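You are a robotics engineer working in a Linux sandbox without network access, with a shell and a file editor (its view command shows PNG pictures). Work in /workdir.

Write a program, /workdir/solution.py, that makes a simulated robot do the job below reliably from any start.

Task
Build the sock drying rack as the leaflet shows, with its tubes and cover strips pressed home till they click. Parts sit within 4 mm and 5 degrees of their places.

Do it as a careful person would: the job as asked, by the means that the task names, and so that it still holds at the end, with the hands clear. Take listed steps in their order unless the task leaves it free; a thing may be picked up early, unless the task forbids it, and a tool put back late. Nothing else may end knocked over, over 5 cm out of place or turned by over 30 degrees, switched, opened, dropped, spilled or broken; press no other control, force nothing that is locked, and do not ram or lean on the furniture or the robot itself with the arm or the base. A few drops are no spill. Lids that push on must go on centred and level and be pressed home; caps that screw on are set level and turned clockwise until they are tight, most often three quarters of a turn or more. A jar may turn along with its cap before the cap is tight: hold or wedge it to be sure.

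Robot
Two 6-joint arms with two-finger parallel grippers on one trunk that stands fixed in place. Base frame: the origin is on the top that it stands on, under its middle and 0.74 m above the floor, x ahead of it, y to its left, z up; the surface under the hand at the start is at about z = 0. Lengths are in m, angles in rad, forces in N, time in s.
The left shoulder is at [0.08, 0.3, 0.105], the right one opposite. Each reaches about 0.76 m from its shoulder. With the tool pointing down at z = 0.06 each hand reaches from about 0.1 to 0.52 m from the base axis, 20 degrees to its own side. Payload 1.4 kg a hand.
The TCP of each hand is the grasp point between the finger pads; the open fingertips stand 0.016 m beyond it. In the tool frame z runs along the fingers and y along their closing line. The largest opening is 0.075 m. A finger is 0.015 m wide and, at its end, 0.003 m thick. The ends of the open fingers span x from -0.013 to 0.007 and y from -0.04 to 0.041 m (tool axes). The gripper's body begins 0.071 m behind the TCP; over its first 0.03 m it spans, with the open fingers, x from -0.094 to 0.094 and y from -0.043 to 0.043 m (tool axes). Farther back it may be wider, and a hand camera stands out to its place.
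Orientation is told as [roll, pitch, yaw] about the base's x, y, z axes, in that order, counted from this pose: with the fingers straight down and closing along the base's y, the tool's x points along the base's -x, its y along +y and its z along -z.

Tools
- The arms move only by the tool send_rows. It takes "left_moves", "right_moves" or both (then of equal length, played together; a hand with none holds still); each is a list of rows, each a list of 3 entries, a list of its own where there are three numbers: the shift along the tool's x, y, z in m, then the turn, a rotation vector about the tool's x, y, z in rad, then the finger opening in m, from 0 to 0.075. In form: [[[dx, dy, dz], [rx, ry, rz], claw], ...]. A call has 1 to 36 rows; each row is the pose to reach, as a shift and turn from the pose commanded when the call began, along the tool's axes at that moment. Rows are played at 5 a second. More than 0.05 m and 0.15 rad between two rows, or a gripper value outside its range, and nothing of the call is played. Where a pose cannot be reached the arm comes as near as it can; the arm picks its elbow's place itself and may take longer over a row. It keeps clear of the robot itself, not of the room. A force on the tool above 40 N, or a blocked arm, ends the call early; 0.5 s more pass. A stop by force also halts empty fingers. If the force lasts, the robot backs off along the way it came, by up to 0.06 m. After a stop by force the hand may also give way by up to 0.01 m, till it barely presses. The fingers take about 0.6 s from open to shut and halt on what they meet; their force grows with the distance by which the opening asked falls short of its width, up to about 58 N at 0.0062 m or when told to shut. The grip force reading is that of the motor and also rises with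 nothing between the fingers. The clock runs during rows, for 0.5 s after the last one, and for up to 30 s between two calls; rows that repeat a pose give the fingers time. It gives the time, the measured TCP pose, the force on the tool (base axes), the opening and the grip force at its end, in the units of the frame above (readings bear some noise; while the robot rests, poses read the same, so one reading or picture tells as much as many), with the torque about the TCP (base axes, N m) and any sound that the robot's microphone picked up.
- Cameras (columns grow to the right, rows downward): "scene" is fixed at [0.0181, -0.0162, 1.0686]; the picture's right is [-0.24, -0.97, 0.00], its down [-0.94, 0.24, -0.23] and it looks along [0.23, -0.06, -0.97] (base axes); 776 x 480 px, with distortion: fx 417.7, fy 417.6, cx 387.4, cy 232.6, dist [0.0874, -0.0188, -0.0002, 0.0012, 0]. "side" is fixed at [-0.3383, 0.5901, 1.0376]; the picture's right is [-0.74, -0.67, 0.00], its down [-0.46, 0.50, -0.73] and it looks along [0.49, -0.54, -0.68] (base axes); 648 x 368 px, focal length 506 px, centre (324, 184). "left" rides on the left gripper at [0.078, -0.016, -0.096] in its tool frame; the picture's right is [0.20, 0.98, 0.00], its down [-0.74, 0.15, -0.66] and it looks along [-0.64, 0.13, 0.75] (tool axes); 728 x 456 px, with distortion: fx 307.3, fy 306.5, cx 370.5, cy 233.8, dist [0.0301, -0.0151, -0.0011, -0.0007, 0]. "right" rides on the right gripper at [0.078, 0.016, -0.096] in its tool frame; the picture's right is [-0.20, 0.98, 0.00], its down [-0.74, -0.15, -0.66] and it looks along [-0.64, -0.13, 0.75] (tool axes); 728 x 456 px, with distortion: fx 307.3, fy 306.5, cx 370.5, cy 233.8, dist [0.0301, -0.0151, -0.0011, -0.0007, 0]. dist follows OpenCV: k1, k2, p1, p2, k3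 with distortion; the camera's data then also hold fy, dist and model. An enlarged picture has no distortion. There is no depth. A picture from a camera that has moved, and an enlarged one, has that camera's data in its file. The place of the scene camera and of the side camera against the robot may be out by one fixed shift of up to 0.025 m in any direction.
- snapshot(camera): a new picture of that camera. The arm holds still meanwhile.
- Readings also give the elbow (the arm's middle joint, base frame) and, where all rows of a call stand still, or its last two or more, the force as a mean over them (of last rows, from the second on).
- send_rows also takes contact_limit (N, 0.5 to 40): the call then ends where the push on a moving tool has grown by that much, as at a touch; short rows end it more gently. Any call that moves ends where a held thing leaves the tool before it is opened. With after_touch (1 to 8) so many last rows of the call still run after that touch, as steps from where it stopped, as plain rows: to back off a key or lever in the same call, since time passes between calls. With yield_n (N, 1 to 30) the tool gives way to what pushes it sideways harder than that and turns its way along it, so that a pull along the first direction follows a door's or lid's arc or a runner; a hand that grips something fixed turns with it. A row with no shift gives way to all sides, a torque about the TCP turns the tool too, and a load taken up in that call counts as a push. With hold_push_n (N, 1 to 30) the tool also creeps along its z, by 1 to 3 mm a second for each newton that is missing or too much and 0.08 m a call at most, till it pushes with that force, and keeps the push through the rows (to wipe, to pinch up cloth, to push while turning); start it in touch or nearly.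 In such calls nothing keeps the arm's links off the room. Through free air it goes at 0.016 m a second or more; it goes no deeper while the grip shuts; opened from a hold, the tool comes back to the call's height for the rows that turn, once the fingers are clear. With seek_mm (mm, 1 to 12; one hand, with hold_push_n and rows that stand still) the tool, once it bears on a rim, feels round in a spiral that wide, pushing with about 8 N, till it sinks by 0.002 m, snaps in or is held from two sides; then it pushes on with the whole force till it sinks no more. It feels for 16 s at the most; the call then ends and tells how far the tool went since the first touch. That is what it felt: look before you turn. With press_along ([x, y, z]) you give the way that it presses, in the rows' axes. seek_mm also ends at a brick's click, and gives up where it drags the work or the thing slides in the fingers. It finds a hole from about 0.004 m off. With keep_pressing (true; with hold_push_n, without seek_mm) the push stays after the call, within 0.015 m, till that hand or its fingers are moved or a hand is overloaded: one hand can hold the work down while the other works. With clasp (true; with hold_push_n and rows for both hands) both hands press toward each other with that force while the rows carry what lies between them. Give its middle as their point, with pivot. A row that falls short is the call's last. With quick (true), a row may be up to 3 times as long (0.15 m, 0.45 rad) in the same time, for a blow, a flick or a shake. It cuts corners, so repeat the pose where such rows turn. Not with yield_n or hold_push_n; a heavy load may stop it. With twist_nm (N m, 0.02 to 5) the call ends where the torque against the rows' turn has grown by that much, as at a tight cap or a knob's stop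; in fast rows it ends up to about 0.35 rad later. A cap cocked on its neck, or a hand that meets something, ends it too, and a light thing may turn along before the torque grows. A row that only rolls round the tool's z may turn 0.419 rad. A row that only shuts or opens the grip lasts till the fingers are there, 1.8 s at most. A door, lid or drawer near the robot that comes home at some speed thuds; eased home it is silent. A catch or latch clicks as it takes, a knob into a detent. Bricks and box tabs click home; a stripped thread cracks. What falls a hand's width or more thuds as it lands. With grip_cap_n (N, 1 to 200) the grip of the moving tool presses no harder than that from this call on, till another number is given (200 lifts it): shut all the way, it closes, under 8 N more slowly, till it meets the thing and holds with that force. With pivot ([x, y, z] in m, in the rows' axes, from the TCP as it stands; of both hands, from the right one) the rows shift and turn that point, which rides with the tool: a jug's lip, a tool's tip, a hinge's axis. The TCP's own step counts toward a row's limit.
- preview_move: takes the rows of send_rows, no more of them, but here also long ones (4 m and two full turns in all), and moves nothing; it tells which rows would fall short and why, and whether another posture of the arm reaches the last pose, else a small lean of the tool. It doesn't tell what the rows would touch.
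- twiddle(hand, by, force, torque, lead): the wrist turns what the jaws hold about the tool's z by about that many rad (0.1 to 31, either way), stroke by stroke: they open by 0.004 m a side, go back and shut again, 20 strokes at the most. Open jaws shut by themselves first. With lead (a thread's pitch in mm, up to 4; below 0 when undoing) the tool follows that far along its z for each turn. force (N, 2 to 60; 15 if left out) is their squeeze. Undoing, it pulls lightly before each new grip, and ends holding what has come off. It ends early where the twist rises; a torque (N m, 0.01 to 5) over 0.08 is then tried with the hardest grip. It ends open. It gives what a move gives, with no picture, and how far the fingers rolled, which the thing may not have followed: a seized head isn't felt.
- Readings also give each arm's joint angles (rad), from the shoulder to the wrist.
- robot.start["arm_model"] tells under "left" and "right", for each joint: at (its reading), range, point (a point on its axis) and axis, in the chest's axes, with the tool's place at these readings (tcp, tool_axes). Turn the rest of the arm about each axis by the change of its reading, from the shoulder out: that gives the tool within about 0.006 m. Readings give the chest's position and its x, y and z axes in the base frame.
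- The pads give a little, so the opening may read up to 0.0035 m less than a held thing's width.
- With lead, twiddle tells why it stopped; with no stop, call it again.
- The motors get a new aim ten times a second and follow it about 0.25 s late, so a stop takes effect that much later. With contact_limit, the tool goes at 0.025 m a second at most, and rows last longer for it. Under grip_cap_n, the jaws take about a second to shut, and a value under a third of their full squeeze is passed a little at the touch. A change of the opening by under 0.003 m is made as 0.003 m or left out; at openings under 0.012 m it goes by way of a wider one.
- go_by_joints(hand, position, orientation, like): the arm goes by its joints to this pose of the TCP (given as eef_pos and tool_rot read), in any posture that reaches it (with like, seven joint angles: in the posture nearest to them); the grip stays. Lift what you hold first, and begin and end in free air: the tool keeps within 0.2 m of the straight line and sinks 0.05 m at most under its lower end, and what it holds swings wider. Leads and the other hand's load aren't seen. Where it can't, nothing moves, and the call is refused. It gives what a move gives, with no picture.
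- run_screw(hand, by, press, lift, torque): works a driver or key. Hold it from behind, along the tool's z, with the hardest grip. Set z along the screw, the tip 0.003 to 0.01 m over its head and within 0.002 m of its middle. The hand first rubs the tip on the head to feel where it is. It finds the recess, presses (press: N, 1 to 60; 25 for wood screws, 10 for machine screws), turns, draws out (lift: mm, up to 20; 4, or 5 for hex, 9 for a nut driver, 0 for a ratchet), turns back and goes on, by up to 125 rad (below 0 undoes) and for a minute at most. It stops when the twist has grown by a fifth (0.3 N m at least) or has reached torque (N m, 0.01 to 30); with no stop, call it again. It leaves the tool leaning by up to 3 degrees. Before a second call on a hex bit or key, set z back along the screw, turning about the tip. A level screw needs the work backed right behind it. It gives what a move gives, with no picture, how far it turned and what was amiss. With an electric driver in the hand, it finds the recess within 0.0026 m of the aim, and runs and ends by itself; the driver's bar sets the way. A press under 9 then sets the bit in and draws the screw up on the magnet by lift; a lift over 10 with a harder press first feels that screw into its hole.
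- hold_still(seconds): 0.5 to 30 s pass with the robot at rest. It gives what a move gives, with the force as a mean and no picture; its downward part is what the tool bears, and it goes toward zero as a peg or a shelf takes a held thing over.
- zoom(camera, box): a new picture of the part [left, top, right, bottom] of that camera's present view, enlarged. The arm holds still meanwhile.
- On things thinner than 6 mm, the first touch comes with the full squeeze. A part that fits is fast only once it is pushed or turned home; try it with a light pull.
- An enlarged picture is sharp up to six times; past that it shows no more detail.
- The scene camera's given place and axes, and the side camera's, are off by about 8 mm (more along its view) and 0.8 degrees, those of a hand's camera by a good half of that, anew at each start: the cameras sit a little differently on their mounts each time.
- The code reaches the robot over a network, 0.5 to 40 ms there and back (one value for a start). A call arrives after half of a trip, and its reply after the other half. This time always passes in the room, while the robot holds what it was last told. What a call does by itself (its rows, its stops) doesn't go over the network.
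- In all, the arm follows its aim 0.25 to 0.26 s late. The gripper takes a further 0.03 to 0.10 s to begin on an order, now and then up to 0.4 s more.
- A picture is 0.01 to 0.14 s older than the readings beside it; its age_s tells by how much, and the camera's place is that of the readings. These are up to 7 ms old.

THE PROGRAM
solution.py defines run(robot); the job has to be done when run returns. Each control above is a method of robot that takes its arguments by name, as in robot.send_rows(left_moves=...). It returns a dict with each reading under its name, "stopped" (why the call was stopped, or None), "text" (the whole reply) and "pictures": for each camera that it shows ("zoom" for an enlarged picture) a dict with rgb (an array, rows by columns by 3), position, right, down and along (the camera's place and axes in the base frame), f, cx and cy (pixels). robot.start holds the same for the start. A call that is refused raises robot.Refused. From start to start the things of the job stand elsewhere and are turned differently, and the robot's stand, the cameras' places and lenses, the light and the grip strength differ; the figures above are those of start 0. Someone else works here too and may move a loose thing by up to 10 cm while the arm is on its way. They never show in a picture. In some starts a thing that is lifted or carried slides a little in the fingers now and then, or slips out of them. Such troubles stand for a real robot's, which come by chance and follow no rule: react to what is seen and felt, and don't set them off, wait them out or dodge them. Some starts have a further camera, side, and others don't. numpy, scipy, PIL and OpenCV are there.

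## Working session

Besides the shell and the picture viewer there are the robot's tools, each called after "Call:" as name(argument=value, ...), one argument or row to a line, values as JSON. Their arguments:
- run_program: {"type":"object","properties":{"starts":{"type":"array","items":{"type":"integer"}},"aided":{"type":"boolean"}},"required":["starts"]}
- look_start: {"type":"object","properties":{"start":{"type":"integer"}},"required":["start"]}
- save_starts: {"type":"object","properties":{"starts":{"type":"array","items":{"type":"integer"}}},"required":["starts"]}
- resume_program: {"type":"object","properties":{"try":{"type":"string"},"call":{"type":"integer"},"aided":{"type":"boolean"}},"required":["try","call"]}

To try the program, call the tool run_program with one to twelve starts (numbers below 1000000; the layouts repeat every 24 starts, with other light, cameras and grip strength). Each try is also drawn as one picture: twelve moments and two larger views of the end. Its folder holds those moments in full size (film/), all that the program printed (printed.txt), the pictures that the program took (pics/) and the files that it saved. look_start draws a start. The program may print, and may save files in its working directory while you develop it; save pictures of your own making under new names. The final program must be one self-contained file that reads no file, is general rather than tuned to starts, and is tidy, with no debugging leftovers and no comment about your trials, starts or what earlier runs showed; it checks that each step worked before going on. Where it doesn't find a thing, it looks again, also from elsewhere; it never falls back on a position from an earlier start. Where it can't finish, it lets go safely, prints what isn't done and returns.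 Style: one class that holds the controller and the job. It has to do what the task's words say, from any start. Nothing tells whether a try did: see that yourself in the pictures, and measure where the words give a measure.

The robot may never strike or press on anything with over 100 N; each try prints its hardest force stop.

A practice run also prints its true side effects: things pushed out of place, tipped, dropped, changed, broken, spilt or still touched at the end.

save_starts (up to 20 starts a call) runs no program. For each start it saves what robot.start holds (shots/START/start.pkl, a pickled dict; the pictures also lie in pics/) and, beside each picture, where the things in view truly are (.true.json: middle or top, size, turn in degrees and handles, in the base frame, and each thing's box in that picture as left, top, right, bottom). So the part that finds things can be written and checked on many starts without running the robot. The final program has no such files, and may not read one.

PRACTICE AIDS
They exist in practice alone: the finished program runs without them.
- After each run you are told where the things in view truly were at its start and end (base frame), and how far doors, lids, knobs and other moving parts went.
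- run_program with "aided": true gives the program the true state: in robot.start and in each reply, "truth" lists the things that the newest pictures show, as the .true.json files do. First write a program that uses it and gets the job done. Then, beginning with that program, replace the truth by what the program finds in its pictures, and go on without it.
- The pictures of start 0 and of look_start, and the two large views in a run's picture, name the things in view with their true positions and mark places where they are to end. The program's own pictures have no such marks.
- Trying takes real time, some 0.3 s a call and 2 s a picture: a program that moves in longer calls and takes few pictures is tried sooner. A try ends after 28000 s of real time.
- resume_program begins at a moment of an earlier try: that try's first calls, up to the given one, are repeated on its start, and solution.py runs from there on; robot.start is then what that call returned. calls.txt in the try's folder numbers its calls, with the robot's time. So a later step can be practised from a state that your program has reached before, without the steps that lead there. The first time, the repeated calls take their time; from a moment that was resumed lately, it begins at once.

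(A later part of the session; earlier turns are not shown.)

View /workdir/scratch/end063_0.png

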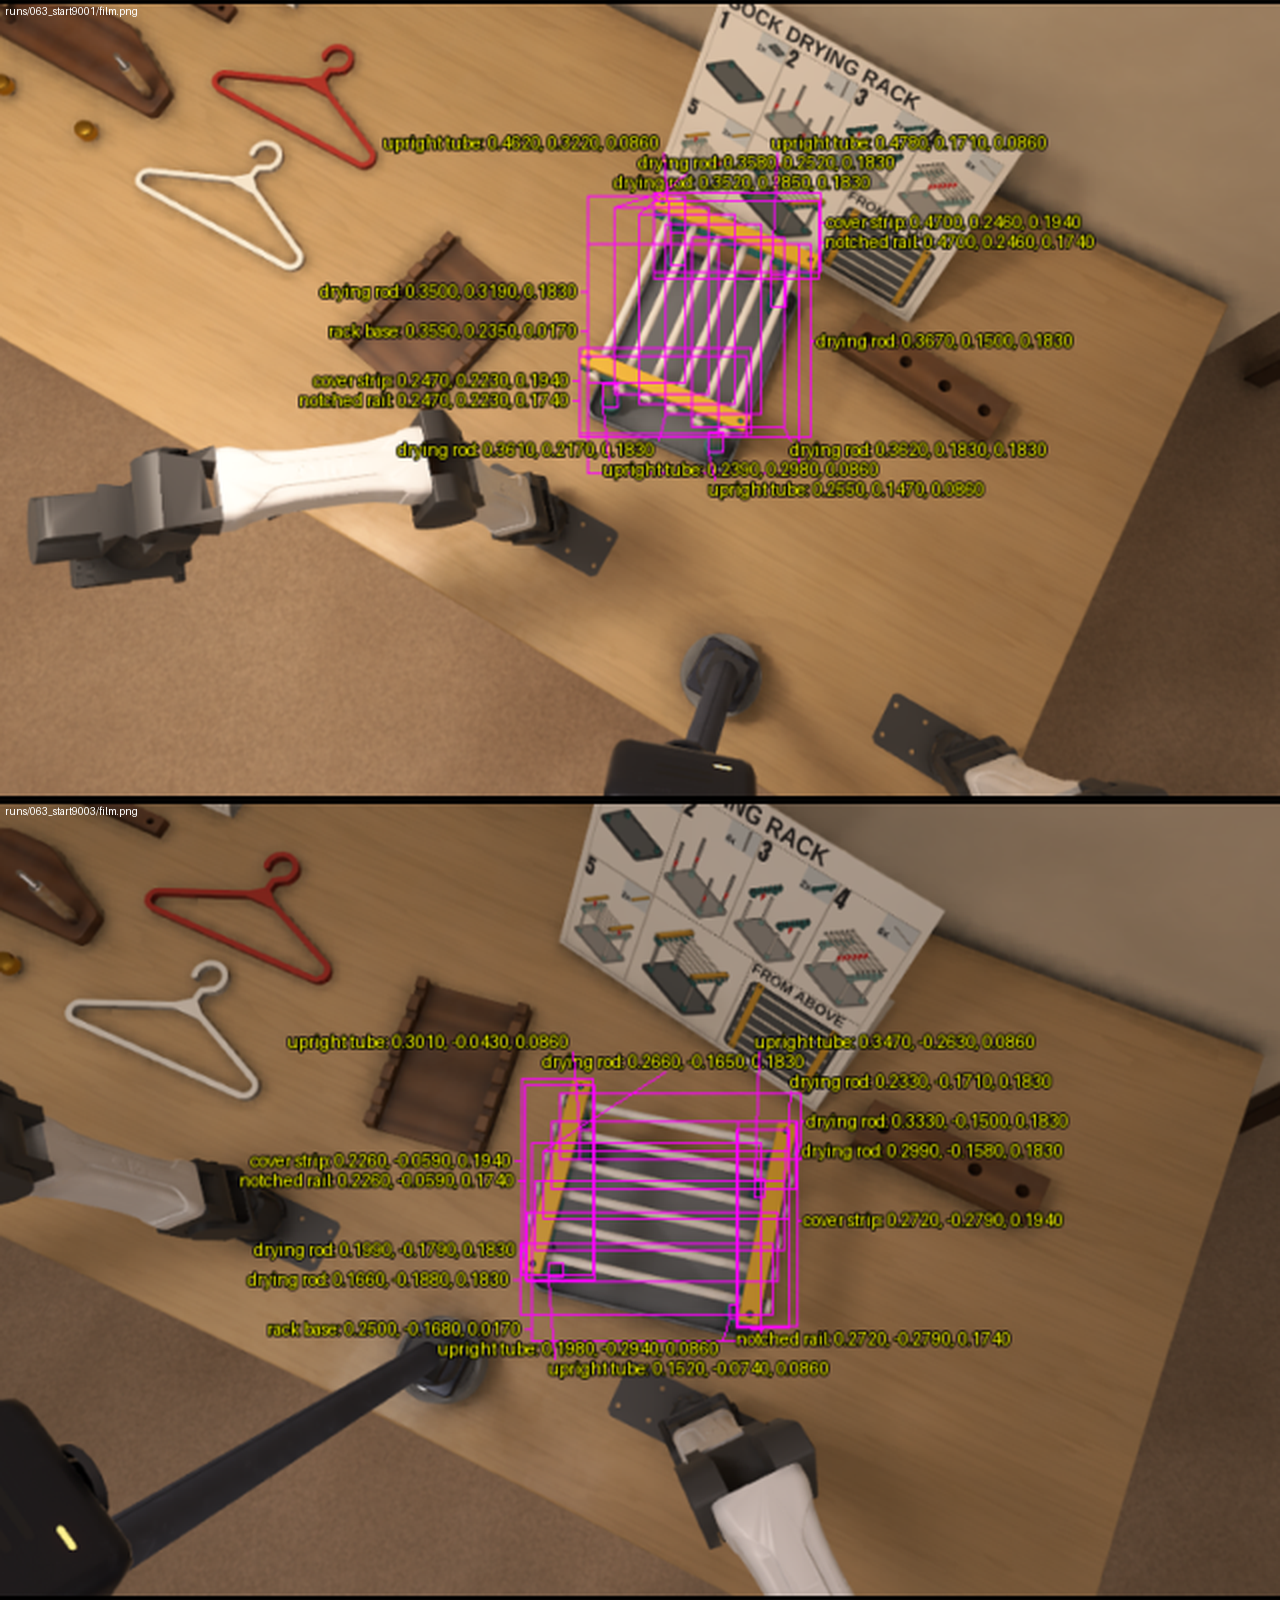

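View /workdir/scratch/end063_1.png

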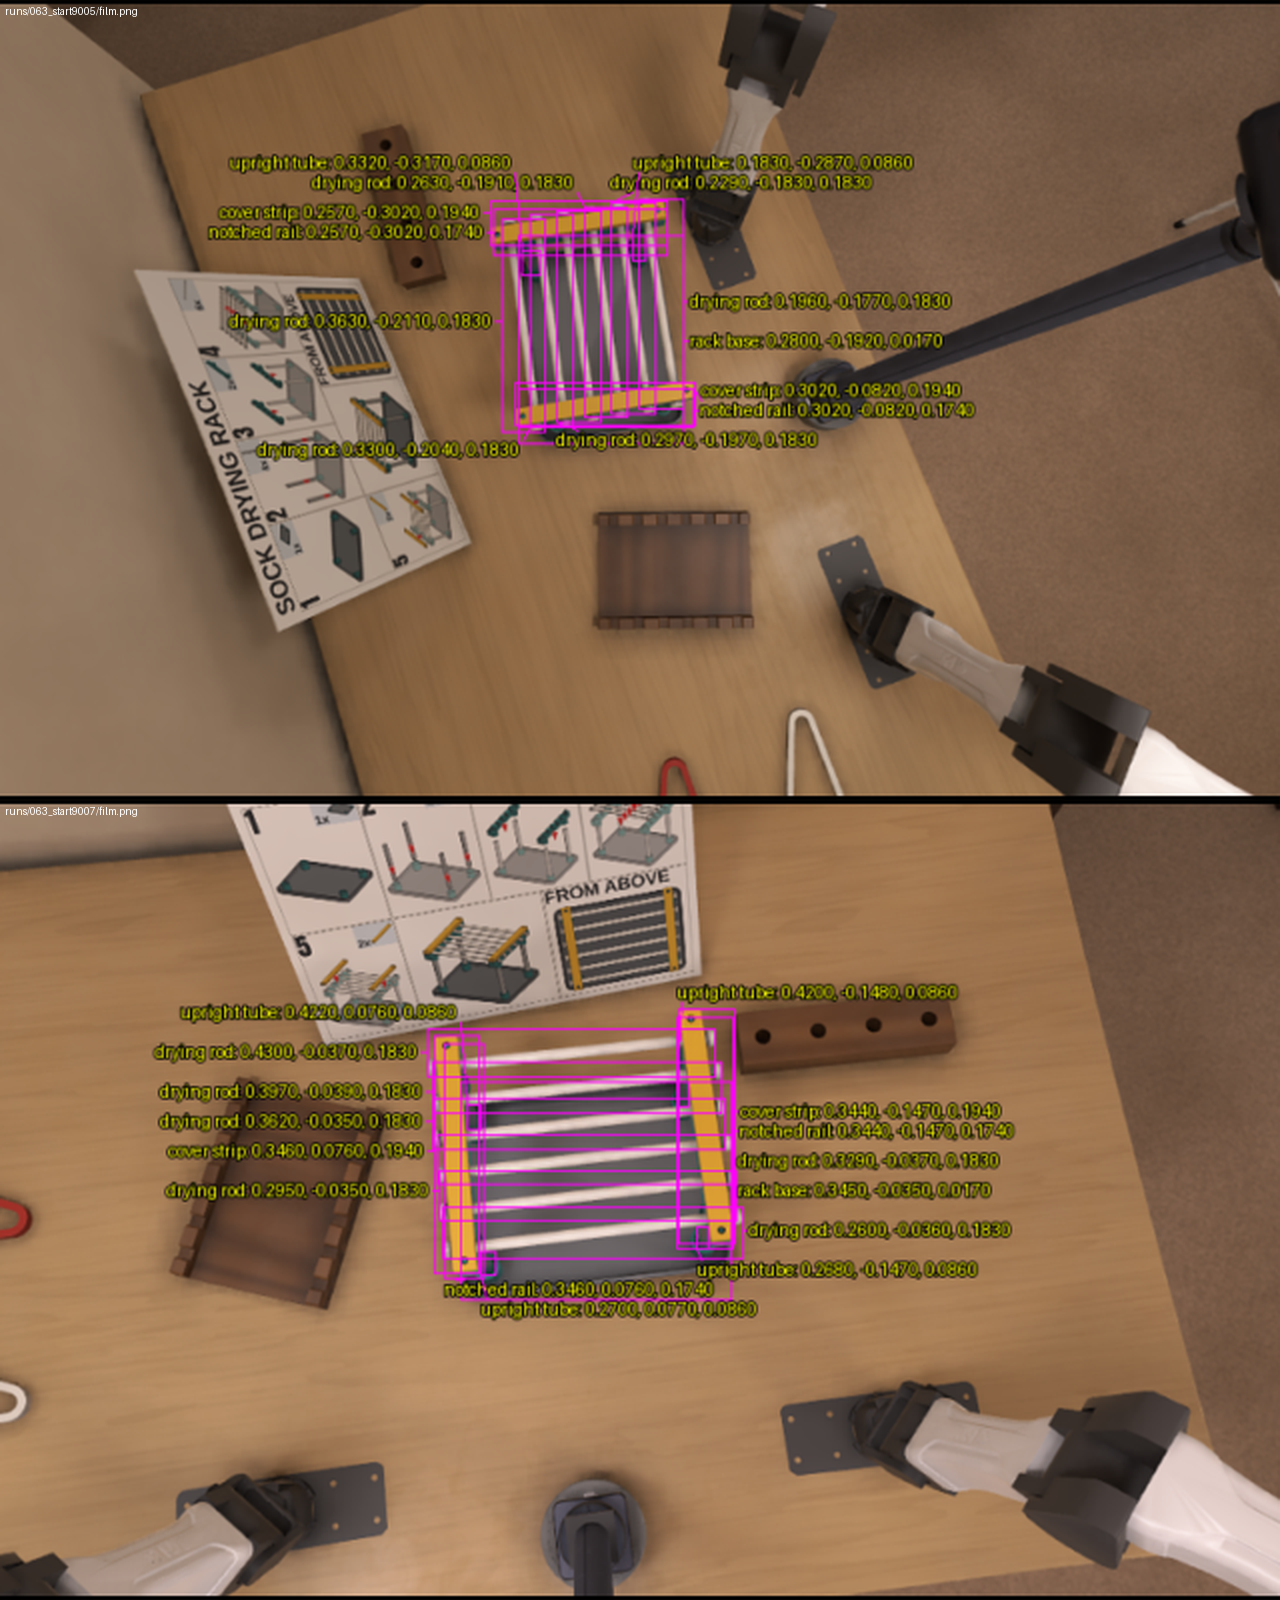

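View /workdir/scratch/end063_2.png

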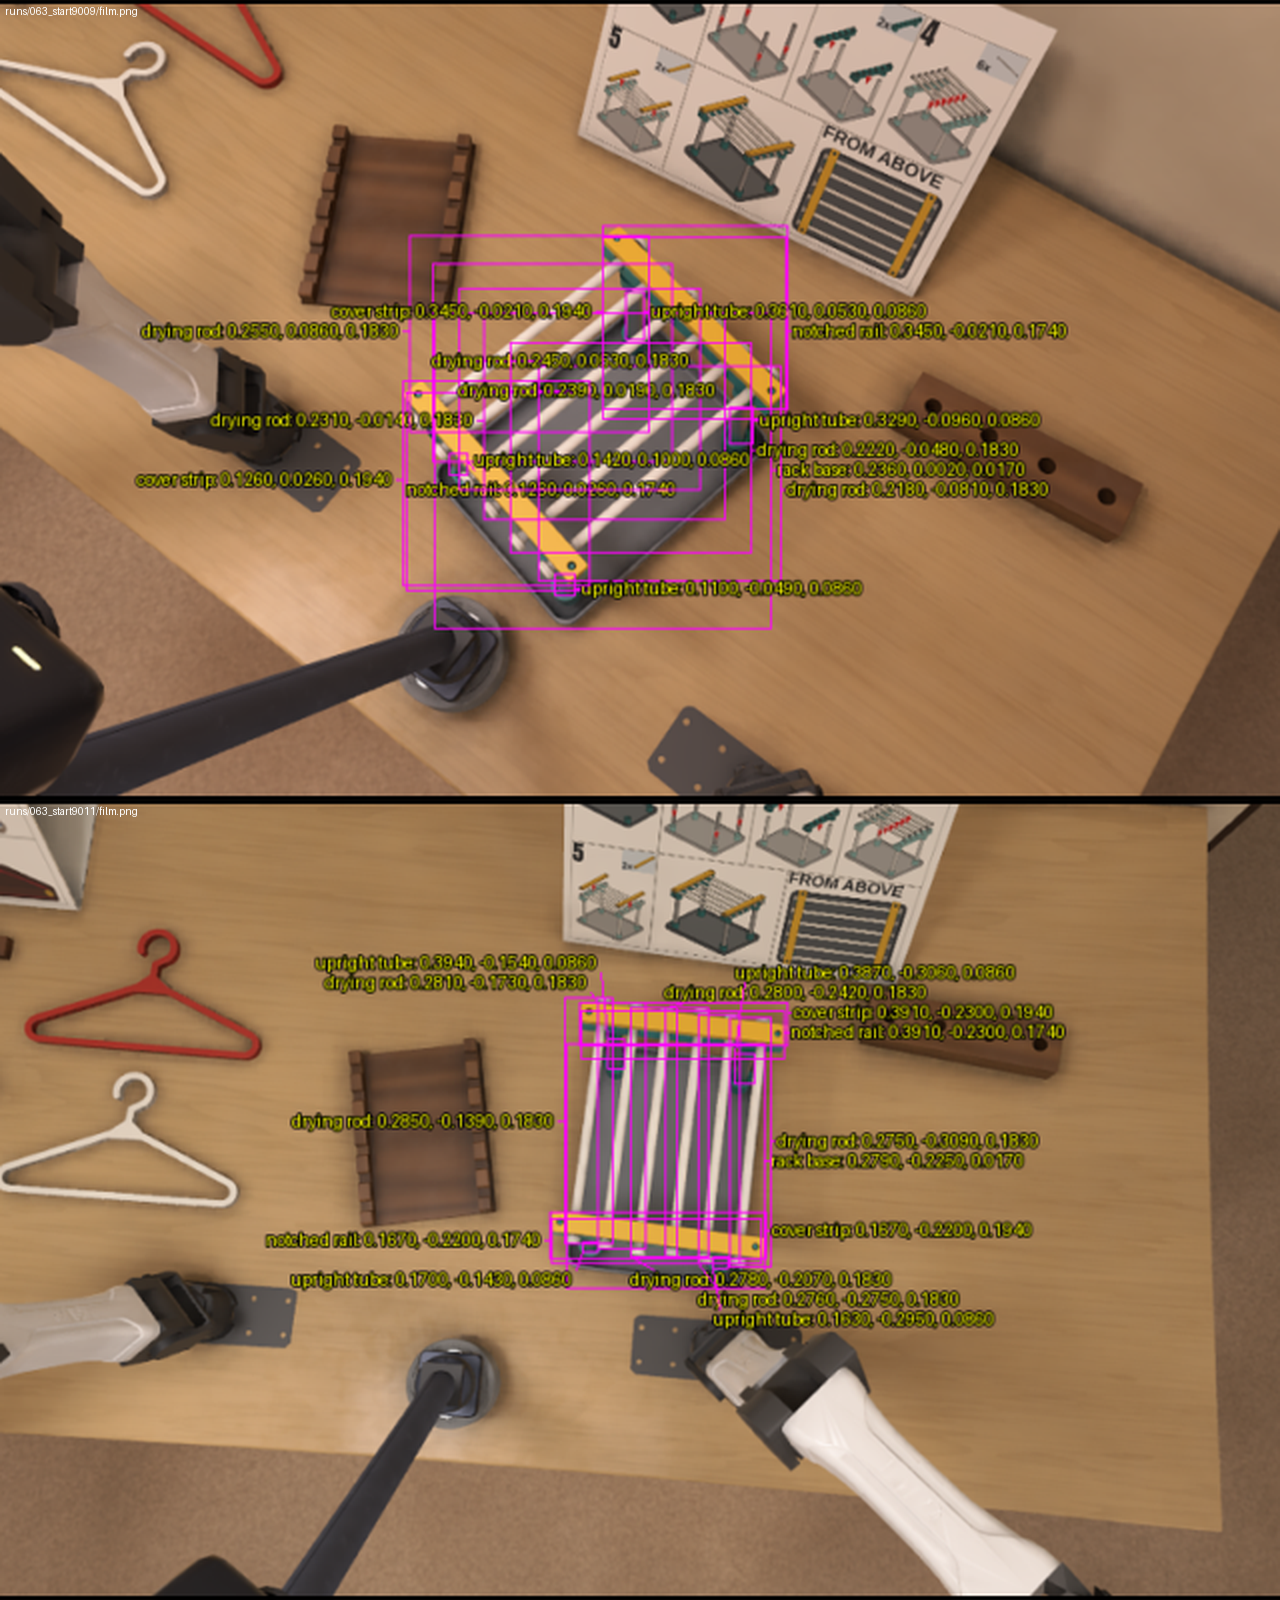

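View /workdir/scratch/end063_3.png

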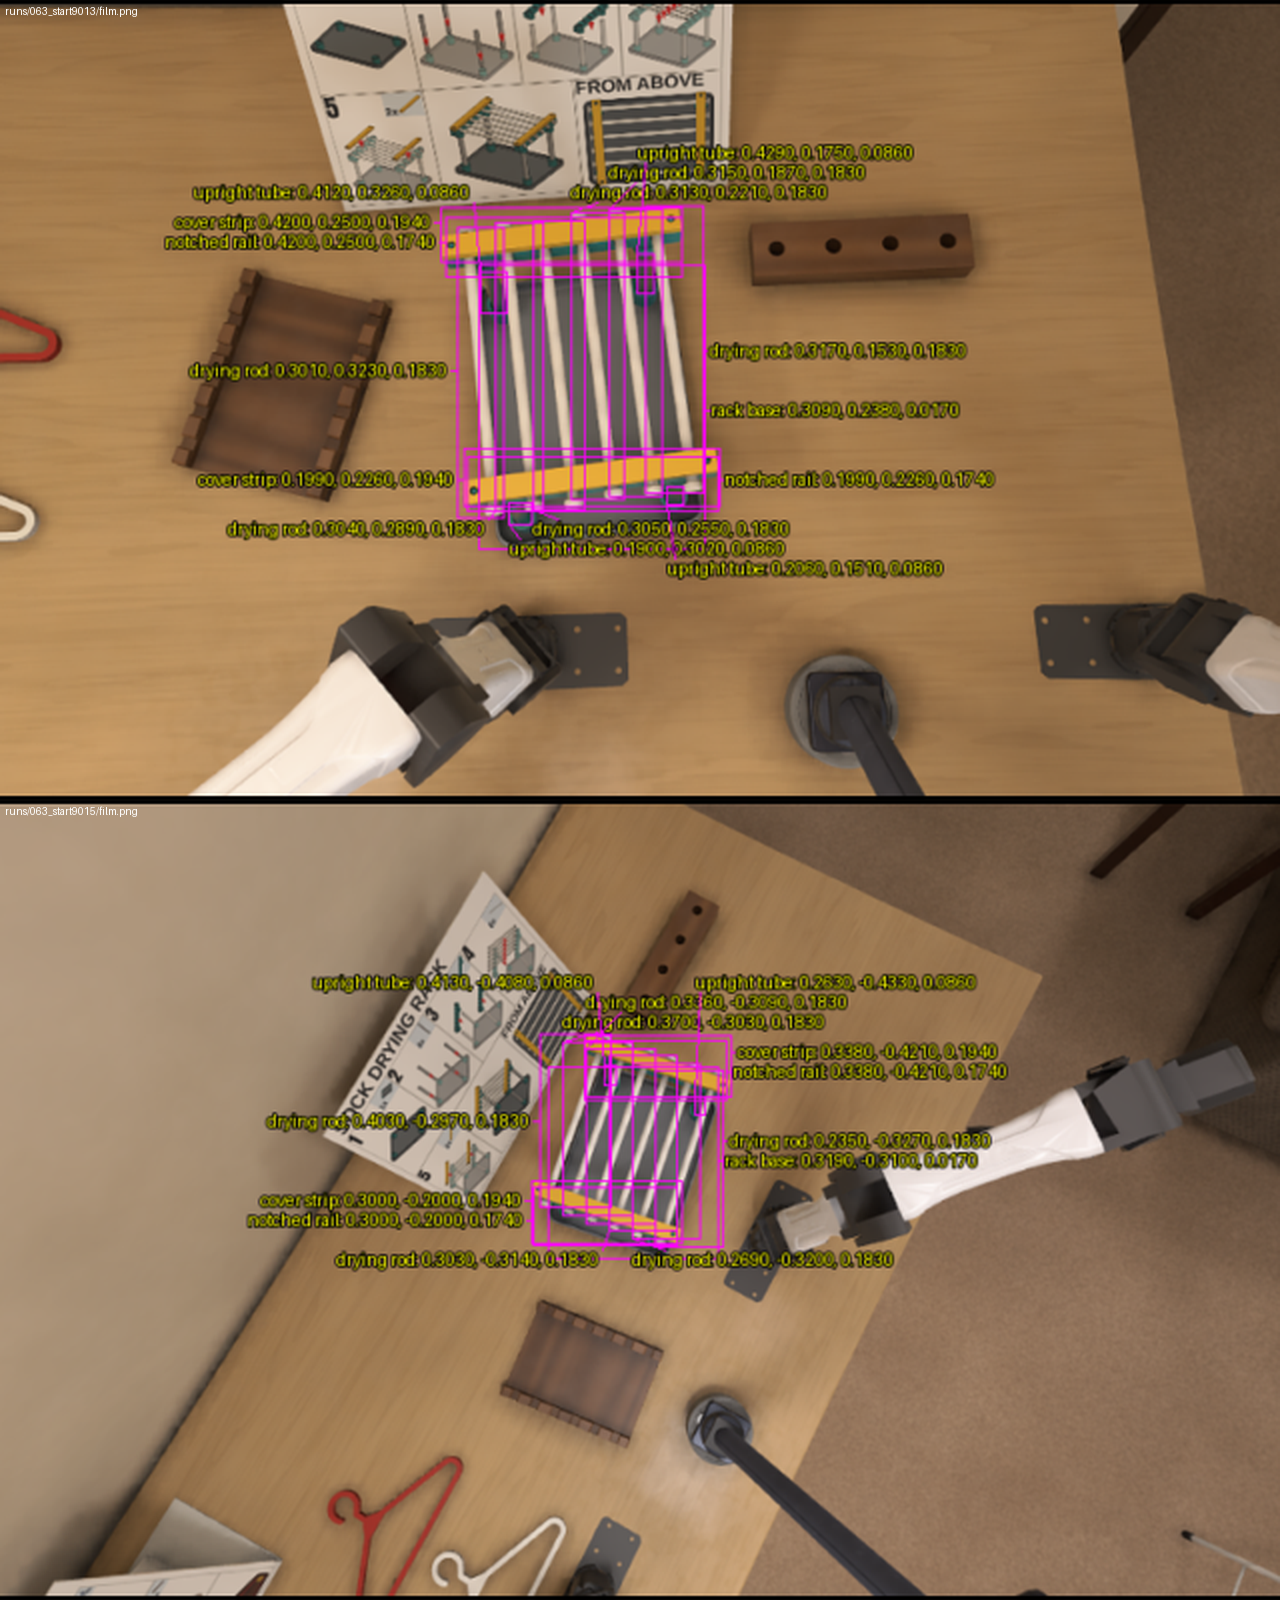

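View /workdir/scratch/end063_4.png

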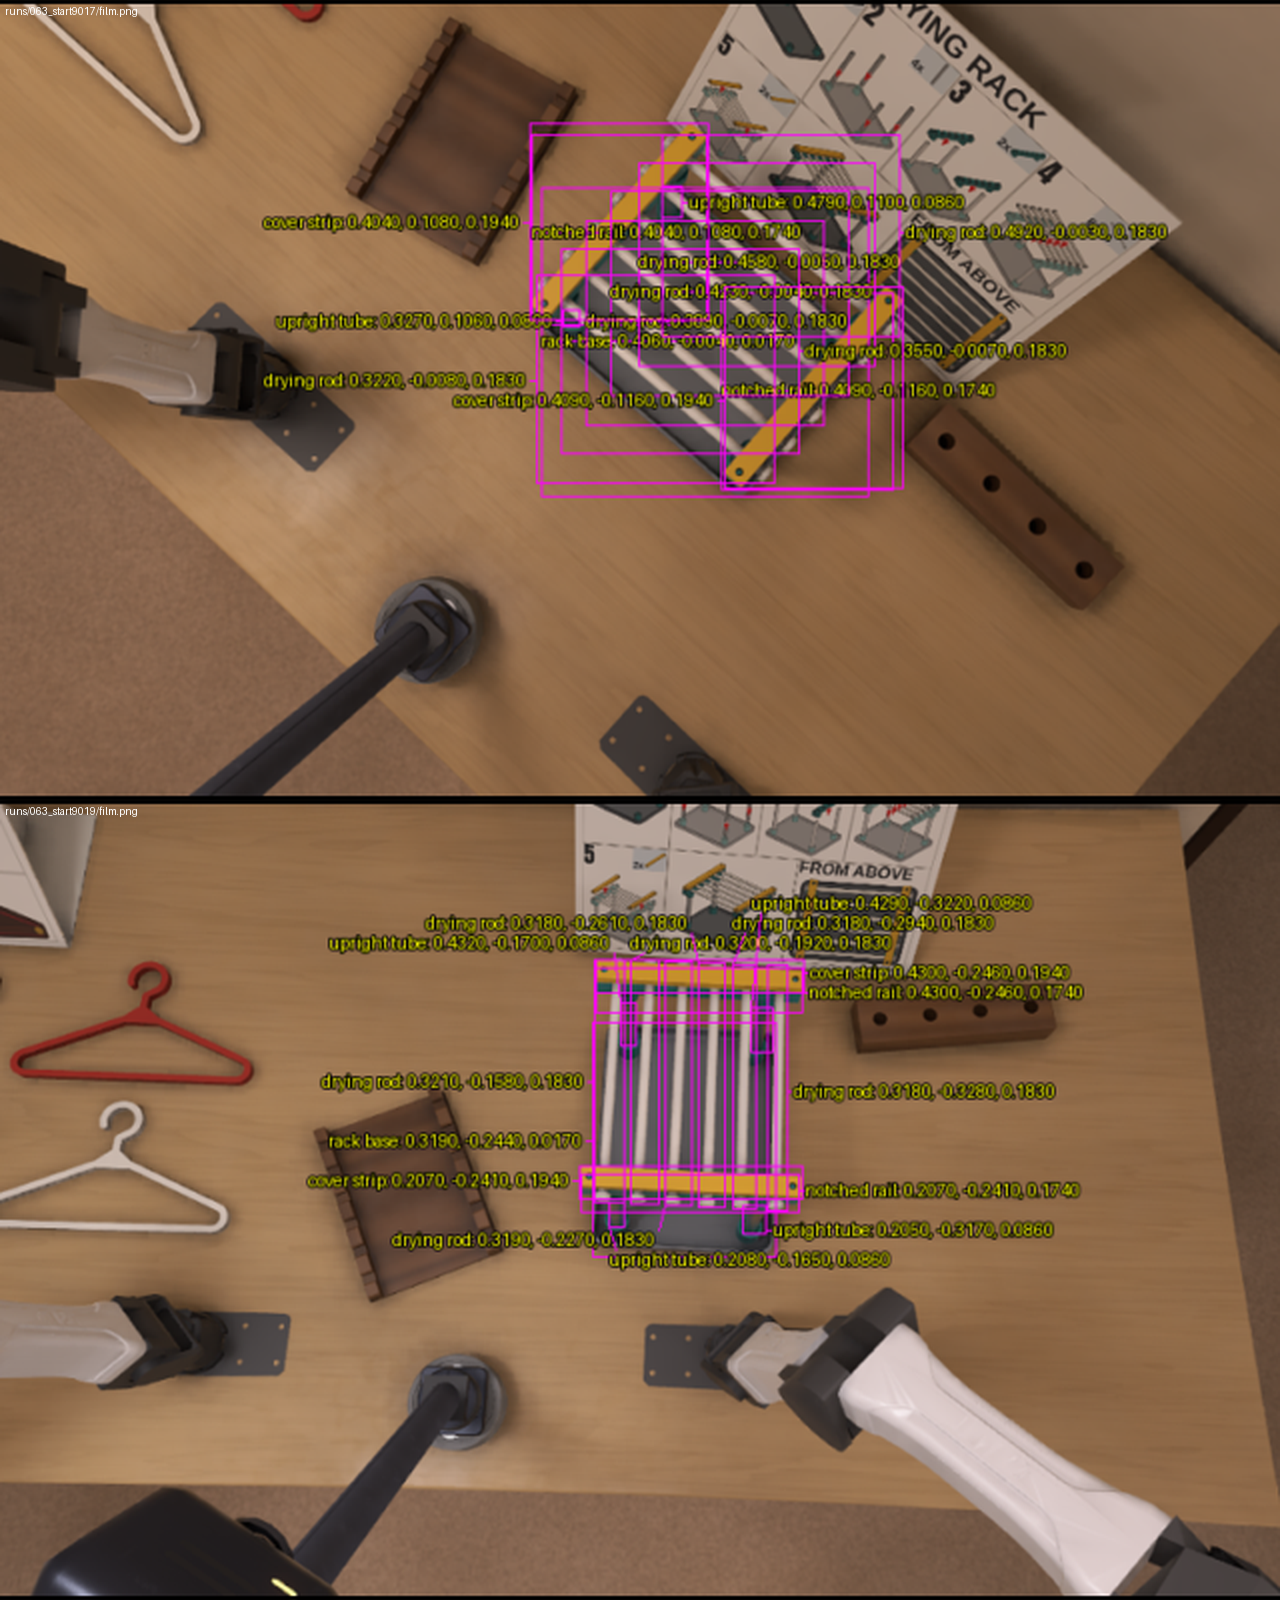

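View /workdir/scratch/end063_5.png

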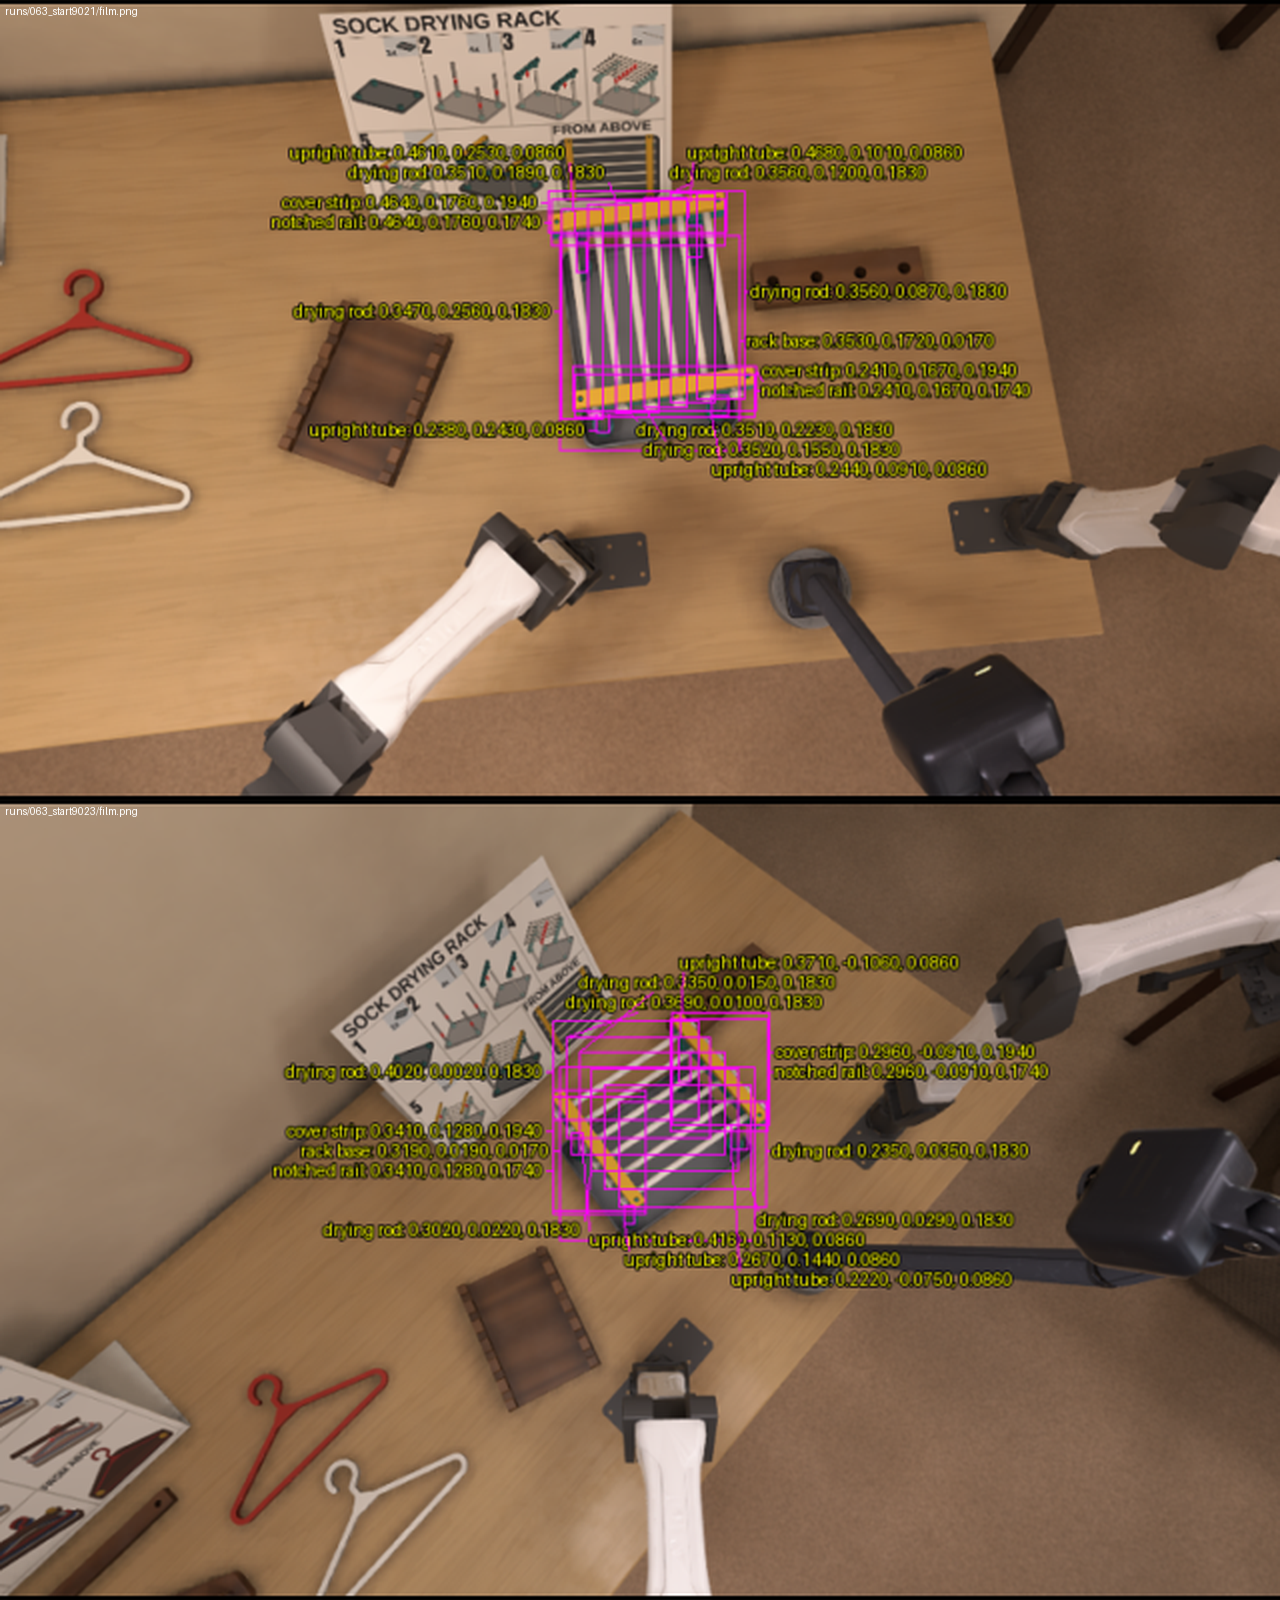

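```bash
cd /workdir && cat > scratch/ends063.py <<'E'
import numpy as np
D={
9001:((359,235),[(470,246),(247,223)],[(358,252),(352,285),(350,319),(367,150),(361,217),(362,183)],[(462,322),(478,171),(239,298),(255,147)]),
9003:((250,-168),[(226,-59),(272,-279)],[(266,-165),(233,-171),(333,-150),(299,-158),(199,-179),(166,-188)],[(301,-43),(347,-263),(198,-294),(152,-74)]),
9005:((280,-192),[(257,-302),(302,-82)],[(263,-191),(229,-183),(363,-211),(196,-177),(330,-204),(297,-197)],[(332,-317),(183,-287)]),
9007:((345,-35),[(346,76),(344,-147)],[(430,-37),(397,-39),(362,-35),(295,-35),(329,-37),(260,-36)],[(422,76),(420,-148),(268,-147),(270,77)]),
9009:((236,2),[(345,-21),(126,26)],[(255,86),(245,53),(239,19),(231,-14),(222,-48),(218,-81)],[(361,53),(329,-96),(142,100),(110,-49)]),
9011:((279,-225),[(391,-230),(167,-220)],[(281,-173),(280,-242),(285,-139),(275,-309),(278,-207),(276,-275)],[(394,-154),(387,-306),(170,-143),(163,-295)]),
9013:((309,238),[(420,250),(199,226)],[(315,187),(313,221),(301,323),(317,153),(304,289),(305,255)],[(412,326),(429,175),(190,302),(206,151)]),
9015:((319,-310),[(338,-421),(300,-200)],[(336,-309),(370,-303),(403,-297),(235,-327),(303,-314),(269,-320)],[(413,-408),(263,-433)]),
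9017:((406,-4),[(404,108),(409,-116)],[(492,-3),(458,-6),(423,-4),(389,-7),(355,-7),(322,-8)],[(479,110),(327,106)]),
9019:((319,-244),[(430,-246),(207,-241)],[(318,-261),(318,-294),(320,-192),(321,-158),(318,-328),(319,-227)],[(429,-322),(432,-170),(205,-317),(208,-165)]),
9021:((353,172),[(464,176),(241,167)],[(351,189),(356,120),(347,256),(356,87),(351,223),(352,155)],[(461,253),(468,101),(238,243),(244,91)]),
9023:((319,19),[(296,-91),(341,128)],[(335,15),(369,10),(402,2),(235,35),(302,22),(269,29)],[(371,-106),(416,113),(267,144),(222,-75)]),
}
N=(np.arange(6)-2.5)*34
for s,(b,ra,ro,tu) in D.items():
    b=np.array(b,float)
    def err(P,G,a):
        R=np.array([[np.cos(a),np.sin(a)],[-np.sin(a),np.cos(a)]]);d=np.linalg.norm(((np.array(P)-b)@R.T)[:,None]-np.array(G),axis=2)
        assert len(set(d.argmin(1)))==len(P);return d.min(1)
    v=np.subtract(ra[0],ra[1]);yaw=np.arctan2(v[1],v[0])
    S=[(x,y) for x in(-112,112) for y in(-76,76)];A=yaw+np.radians(np.linspace(-.6,.6,61));a=A[np.argmin([(err(tu,S,x)**2).sum() for x in A])]
    print(s,'tubes(%d) %.1f  rails/strips %.1f  rods %.1f'%(len(tu),err(tu,S,a).max(),err(ra,[(-112,0),(112,0)],a).max(),err(ro,[(0,y) for y in N],a).max()))
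E
python3 scratch/ends063.py; grep -nE "open\(|pickle|truth|np\.(load|save)|imwrite|\.save\(|import " solution.py; grep -nE "^class |^def " solution.py | head -80
```

```text
9001 tubes(4) 0.9  rails/strips 1.0  rods 2.7
9003 tubes(4) 1.0  rails/strips 1.6  rods 2.7
9005 tubes(2) 0.4  rails/strips 0.7  rods 2.4
9007 tubes(4) 0.6  rails/strips 1.0  rods 3.7
9009 tubes(4) 0.6  rails/strips 0.7  rods 3.3
9011 tubes(4) 1.1  rails/strips 0.4  rods 2.2
9013 tubes(4) 0.7  rails/strips 1.4  rods 2.2
9015 tubes(2) 0.4  rails/strips 0.6  rods 2.7
9017 tubes(2) 0.1  rails/strips 1.0  rods 3.5
9019 tubes(4) 0.9  rails/strips 1.1  rods 1.3
9021 tubes(4) 0.5  rails/strips 1.3  rods 2.4
9023 tubes(4) 0.3  rails/strips 0.9  rods 1.4
7:import contextlib
8:import itertools
9:import re
10:from types import SimpleNamespace
12:import cv2
13:import numpy as np
14:from scipy.optimize import least_squares, linear_sum_assignment
15:from scipy.spatial import ConvexHull
16:from scipy.spatial.transform import Rotation
24:def unit(v):
29:def shifted(offset):
36:def turned(axis, angle):
46:def inv(T):
50:def apply(T, points):
54:def twist(T):
59:def untwist(v):
65:def heading_of(T):
69:def levelled(T):
74:def spread(shift, turn):
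79:def read_pose(reply, hand):
84:def camera_pose(picture):
104:def link_frames(q):
116:def joint_angles(T):
133:def joint_torques(frames, point, force):
139:def gravity_torques(q):
145:def headroom(q):
156:def true_frames(hand, errors, q):
164:def motor_angles(hand, errors, T):
171:def fit_arm_errors(hand, sightings):
199:def ring(centre, axis, radius, count):
208:def along(a, b, spacing):
215:def edge(points, tangents, colour, radius=0.0):
221:def line(a, b, colour, spacing=0.004, radius=0.0):
225:def circle(centre, axis, radius, colour, count=16):
229:def hull(corners, colour=UNSEEN):
238:def corners_of(low, high):
242:def box(low, high, colour, spacing):
248:def cylinder(a, b, radius, colour, spacing=0.004, rims=(0, 1), count=16):
255:def bulk(low, high, radius=0.0):
260:def make_shape(pieces):
267:def base_shape():
280:def tube_shape():
285:def rail_shape():
307:def rod_shape():
315:def strip_shape():
323:def holder_shape():
328:def rest_shape():
333:def leaflet_shape():
338:def body_shape(eye_level):
347:def guard_shape():
356:def room_shape():
361:def finger_shape(side):
373:def link_shapes(eye):
391:def make_thing(kind, local, parent=None, play=None, shape=None):
398:def where(thing):
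402:def put(thing, world_pose, parent, play):
407:def lineage(thing):
411:def bounds(thing, margin=0.0):
417:def extent(things, margin=0.0):
422:def covers(thing, point):
427:def make_kit():
436:def make_seats(base):
446:def make_arm(hand, start):
461:def read_arm(arm, reply):
474:def ramp(x, low, high):
478:def table_colour(picture):
487:def likeness(rgb, colour):
508:def make_view(picture, camera):
517:def changes(view, former):
523:def project(view, points):
534:def in_picture(view, pixels, depth):
538:def colours_at(view, pixels):
542:def cast(things, eye, targets):
563:def keep_samples(group, which):
569:def edges_in_picture(view, thing):
583:def visible_edges(view, things, occluders):
606:def locate_samples(g):
618:def sample_slopes(g, free):
634:def match_samples(g, reach):
658:def fit_edges(views, things, free, occluders, rounds=9):
687:def support(fit, things, camera=None):
695:def agreement(fit, thing):
701:def covariance_of(fit, thing):
706:def depths_at(view, things, cell=4):
716:def align(views, things, mover, occluders, step, x=0, y=0, z=0, pitch=0, yaw=0):
747:def top_map(view, height, screens=()):
754:def table_like(rgb):
758:def is_bare(view, points):
765:def match_bars(view, screens, colour, height, length, width, rows=(0,)):
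```

```bash
cd /workdir && sed -n 1,23p solution.py; sed -n 180,198p solution.py; sed -n 283,322p solution.py; sed -n 427,445p solution.py; grep -nE "^class |^    def " solution.py; ls src
```

```text
"""Builds the sock drying rack: four tubes, two rails, six rods and two cover strips, in that order.

All poses are found by fitting edge models of the parts to the pictures. The same fits
calibrate the cameras and the arms, whose readings alone are too coarse for the push fits.
"""

import contextlib
import itertools
import re
from types import SimpleNamespace

import cv2
import numpy as np
from scipy.optimize import least_squares, linear_sum_assignment
from scipy.spatial import ConvexHull
from scipy.spatial.transform import Rotation

# ---------------------------------------------------------------- poses

EX, EY, UP = np.eye(3)
TOOL_DOWN = np.diag([-1.0, 1.0, -1.0, 1.0])



    return ERROR_MEAN + least_squares(misfit, np.zeros(24), ftol=1e-4, max_nfev=30).x * ERROR_SPREAD


# ---------------------------------------------------------------- shapes of the parts

SOCKET_X, SOCKET_Y, SOCKET_TOP, TRAY_FLOOR = 0.112, 0.076, 0.0333, 0.006
TUBE_R, TUBE_LENGTH = 0.008, 0.16
HALF_BAR, HALF_WIDTH, PEG_X, STRIP_TOP = 0.1075, 0.010, 0.0991, 0.0098
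RAIL_UNDER, RAIL_NOTCH, RAIL_TOP, PEG_TOP = 0.0168, 0.0278, 0.039, 0.046
ROD_R, HALF_ROD = 0.005, 0.1312
RAIL_LEVEL = TRAY_FLOOR + TUBE_LENGTH - 0.016
NOTCHES = (np.arange(6) - 2.5) * 0.034
HOLDER_SLOTS = (np.arange(4) - 1.5) * 0.06
POLE_HEIGHT = 0.8
SOCKETS = list(itertools.product((-SOCKET_X, SOCKET_X), (-SOCKET_Y, SOCKET_Y)))
TEAL, YELLOW, WHITE, WOOD, DARK, GREY, STEEL, UNSEEN, PALE = range(9)




def rail_shape():
    pieces = hull(corners_of((-HALF_BAR, -HALF_WIDTH, RAIL_UNDER), (HALF_BAR, HALF_WIDTH, RAIL_NOTCH)), TEAL)
    pieces += bulk((-HALF_BAR, -HALF_WIDTH, RAIL_UNDER), (HALF_BAR, HALF_WIDTH, RAIL_TOP))
    outline, bevel, half_notch = [], 0.0018, 0.0056
    for a, b in zip(np.r_[-HALF_BAR, NOTCHES + half_notch], np.r_[NOTCHES - half_notch, HALF_BAR]):
        tooth = [(a, RAIL_NOTCH), (a, RAIL_TOP - bevel), (a + bevel, RAIL_TOP),
                 (b - bevel, RAIL_TOP), (b, RAIL_TOP - bevel), (b, RAIL_NOTCH)]
        pieces += hull([(x, y, z) for x, z in tooth for y in (-HALF_WIDTH, HALF_WIDTH)], TEAL)
        outline += tooth
    outline[0], outline[-1] = (-HALF_BAR, RAIL_UNDER), (HALF_BAR, RAIL_UNDER)
    for (x0, z0), (x1, z1) in zip(outline, outline[1:] + outline[:1]):
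        pieces += line((x0, -HALF_WIDTH, z0), (x0, HALF_WIDTH, z0), TEAL, 0.007)
        if np.hypot(x1 - x0, z1 - z0) > 2 * bevel:
            pieces += sum((line((x0, y, z0), (x1, y, z1), TEAL) for y in (-HALF_WIDTH, HALF_WIDTH)), [])
    for s in (-1, 1):
        pieces += cylinder((s * SOCKET_Y, 0, 0), (s * SOCKET_Y, 0, RAIL_UNDER), 0.0135, TEAL, count=24)
        pieces += bulk((s * SOCKET_Y - 0.012, -0.012, 0), (s * SOCKET_Y + 0.012, 0.012, RAIL_UNDER))
        pieces += cylinder((s * PEG_X, 0, RAIL_TOP), (s * PEG_X, 0, PEG_TOP), 0.0028, TEAL, rims=(1,), count=10)
        pieces += bulk((s * PEG_X, 0, RAIL_TOP), (s * PEG_X, 0, PEG_TOP - 0.002), 0.003)
    return make_shape(pieces)


def rod_shape():
    neck = HALF_ROD - 0.0064
    pieces = cylinder((-neck, 0, 0), (neck, 0, 0), ROD_R, WHITE, 0.008, rims=())
    for s in (-1, 1):
        pieces += cylinder((s * neck, 0, 0), (s * HALF_ROD, 0, 0), 0.0072, WHITE, 0.003)
    return make_shape(pieces + bulk((-neck, 0, 0), (neck, 0, 0), ROD_R))


def strip_shape():
    ends = (-HALF_BAR, -HALF_WIDTH, 0), (HALF_BAR, HALF_WIDTH, STRIP_TOP)
    pieces = box(*ends, YELLOW, 0.003) + bulk(*ends)
    for s in (-1, 1):
        pieces += circle((s * PEG_X, 0, STRIP_TOP), UP, 0.0035, YELLOW)
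    return make_shape(pieces)


def make_kit():
    """All the things of the job. Till they are seen, a search for them begins in front of the robot."""
    kinds = "base", "rail", "rail", "strip", "strip", "rest", "holder"
    *others, rest, holder = (make_thing(kind, shifted(0.3 * EX)) for kind in kinds)
    return ([*others, rest, holder]
            + [make_thing("rod", shifted((0, y, 0.023)), rest) for y in NOTCHES]
            + [make_thing("tube", shifted((x, 0, 0.005)), holder) for x in HOLDER_SLOTS])


def make_seats(base):
    """The places of all parts on the base, in the leaflet's order."""
    across = turned(2, np.pi / 2)
    poses = {"tube": [shifted((x, y, TRAY_FLOOR)) for x, y in SOCKETS],
             "rail": [shifted((x, 0, RAIL_LEVEL)) @ across for x in (-SOCKET_X, SOCKET_X)],
             "rod": [shifted((0, y, RAIL_LEVEL + RAIL_NOTCH + ROD_R)) for y in NOTCHES],
             "strip": [shifted((x, 0, RAIL_LEVEL + RAIL_TOP)) @ across for x in (-SOCKET_X, SOCKET_X)]}
    return {kind: [make_thing("seat", pose, base) for pose in poses[kind]] for kind in poses}


176:    def misfit(x):
261:    def every(name):
1108:    def free(a, b):
1247:class RackBuilder:
1250:    def __init__(self, robot):
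1273:    def hear(self, reply):
1280:    def play(self, arm, postures, opening=None):
1304:    def get_in_step(self, arm):
1315:    def shake(self, arm, q, size):
1320:    def settle(self, arm, q, tries=1):
1329:    def glide(self, arm, T, step=0.012, within=np.inf):
1344:    def other(self, arm):
1347:    def obstacles(self, arm, but=None):
1351:    def space_for(self, arm):
1359:    def travel(self, arm, goal):
1369:    def park(self, arm, yaw=PARKING_YAWS[0]):
1376:    def park_both(self, yaw=PARKING_YAWS[0]):
1383:    def rise(self, arm, height):
1391:    def snapshot(self, camera):
1395:    def close_up(self, camera, things, margin=0.015):
1404:    def limbs(self):
1407:    def occluders(self):
1410:    def of_kind(self, *kinds):
1413:    def group_of(self, carrier):
1417:    def lose(self, thing):
1424:    def guesses(self, thing, view):
1439:    def try_out(self, thing, camera, free):
1463:    def locate(self, thing, camera):
1483:    def missing(self):
1486:    def survey(self):
1499:    def search(self, thing):
1512:    def inspect(self):
1544:    def is_fixed(self, part):
1549:    def gone(self, fit, things):
1554:    def look(self, arm, loose=(), subject=None, sliding=None):
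1583:    def has_slid(self, views, arm, thing):
1589:    def learn(self, arm, fit):
1600:    def viewpoints(self, arm, ranges, points, least, distance):
1611:    def post_watcher(self, arm, seat):
1635:    def calibrate(self, arm):
1659:    def visits(self, arm, part, place, grasps):
1667:    def efforts(self, part, place):
1671:    def best_turn(self, arm, part, place, grasp):
1677:    def free_seats(self, kind):
1680:    def bare_spots(self, part):
1694:    def choose(self, kind):
1714:    def destination(self, arm):
1722:    def offering(self, giver, grasps):
1733:    def grasp_of(self, arm):
1736:    def grips(self, arm, part):
1740:    def take_hold(self, arm, part, grasp):
1747:    def set_down(self, part, seat):
1752:    def opening_for(self, arm, part, T):
1759:    def seize(self, arm, part, turn, grasp):
1768:    def doubt(self, part, reason):
1774:    def pick(self, arm, part, grasp):
1798:    def lift(self, arm, holders):
1814:    def turn_over(self, giver):
1844:    def look_at_work(self, arm, seat, sliding=None):
1856:    def line_up(self, arm, seat, turn):
1868:    def press(self, arm, T, point, force):
1874:    def press_home(self, arm, part, T, point):
1882:    def insert(self, arm, seat, turn):
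1905:    def draw_out(self, arm, seat, turn):
1915:    def release(self, arm, seat):
1924:    def place(self, arm, seat):
1946:    def press_with_fingertips(self, part):
1977:    def recover(self, arm):
1994:    def unfinished(self):
1999:    def advance(self):
2017:    def prepare(self):
2031:    def assemble(self):
2049:    def put_back(self, arm):
2061:    def build(self):
dev.py
draw.py
kin.py
main.py
plan.py
shapes.py
vision.py
```

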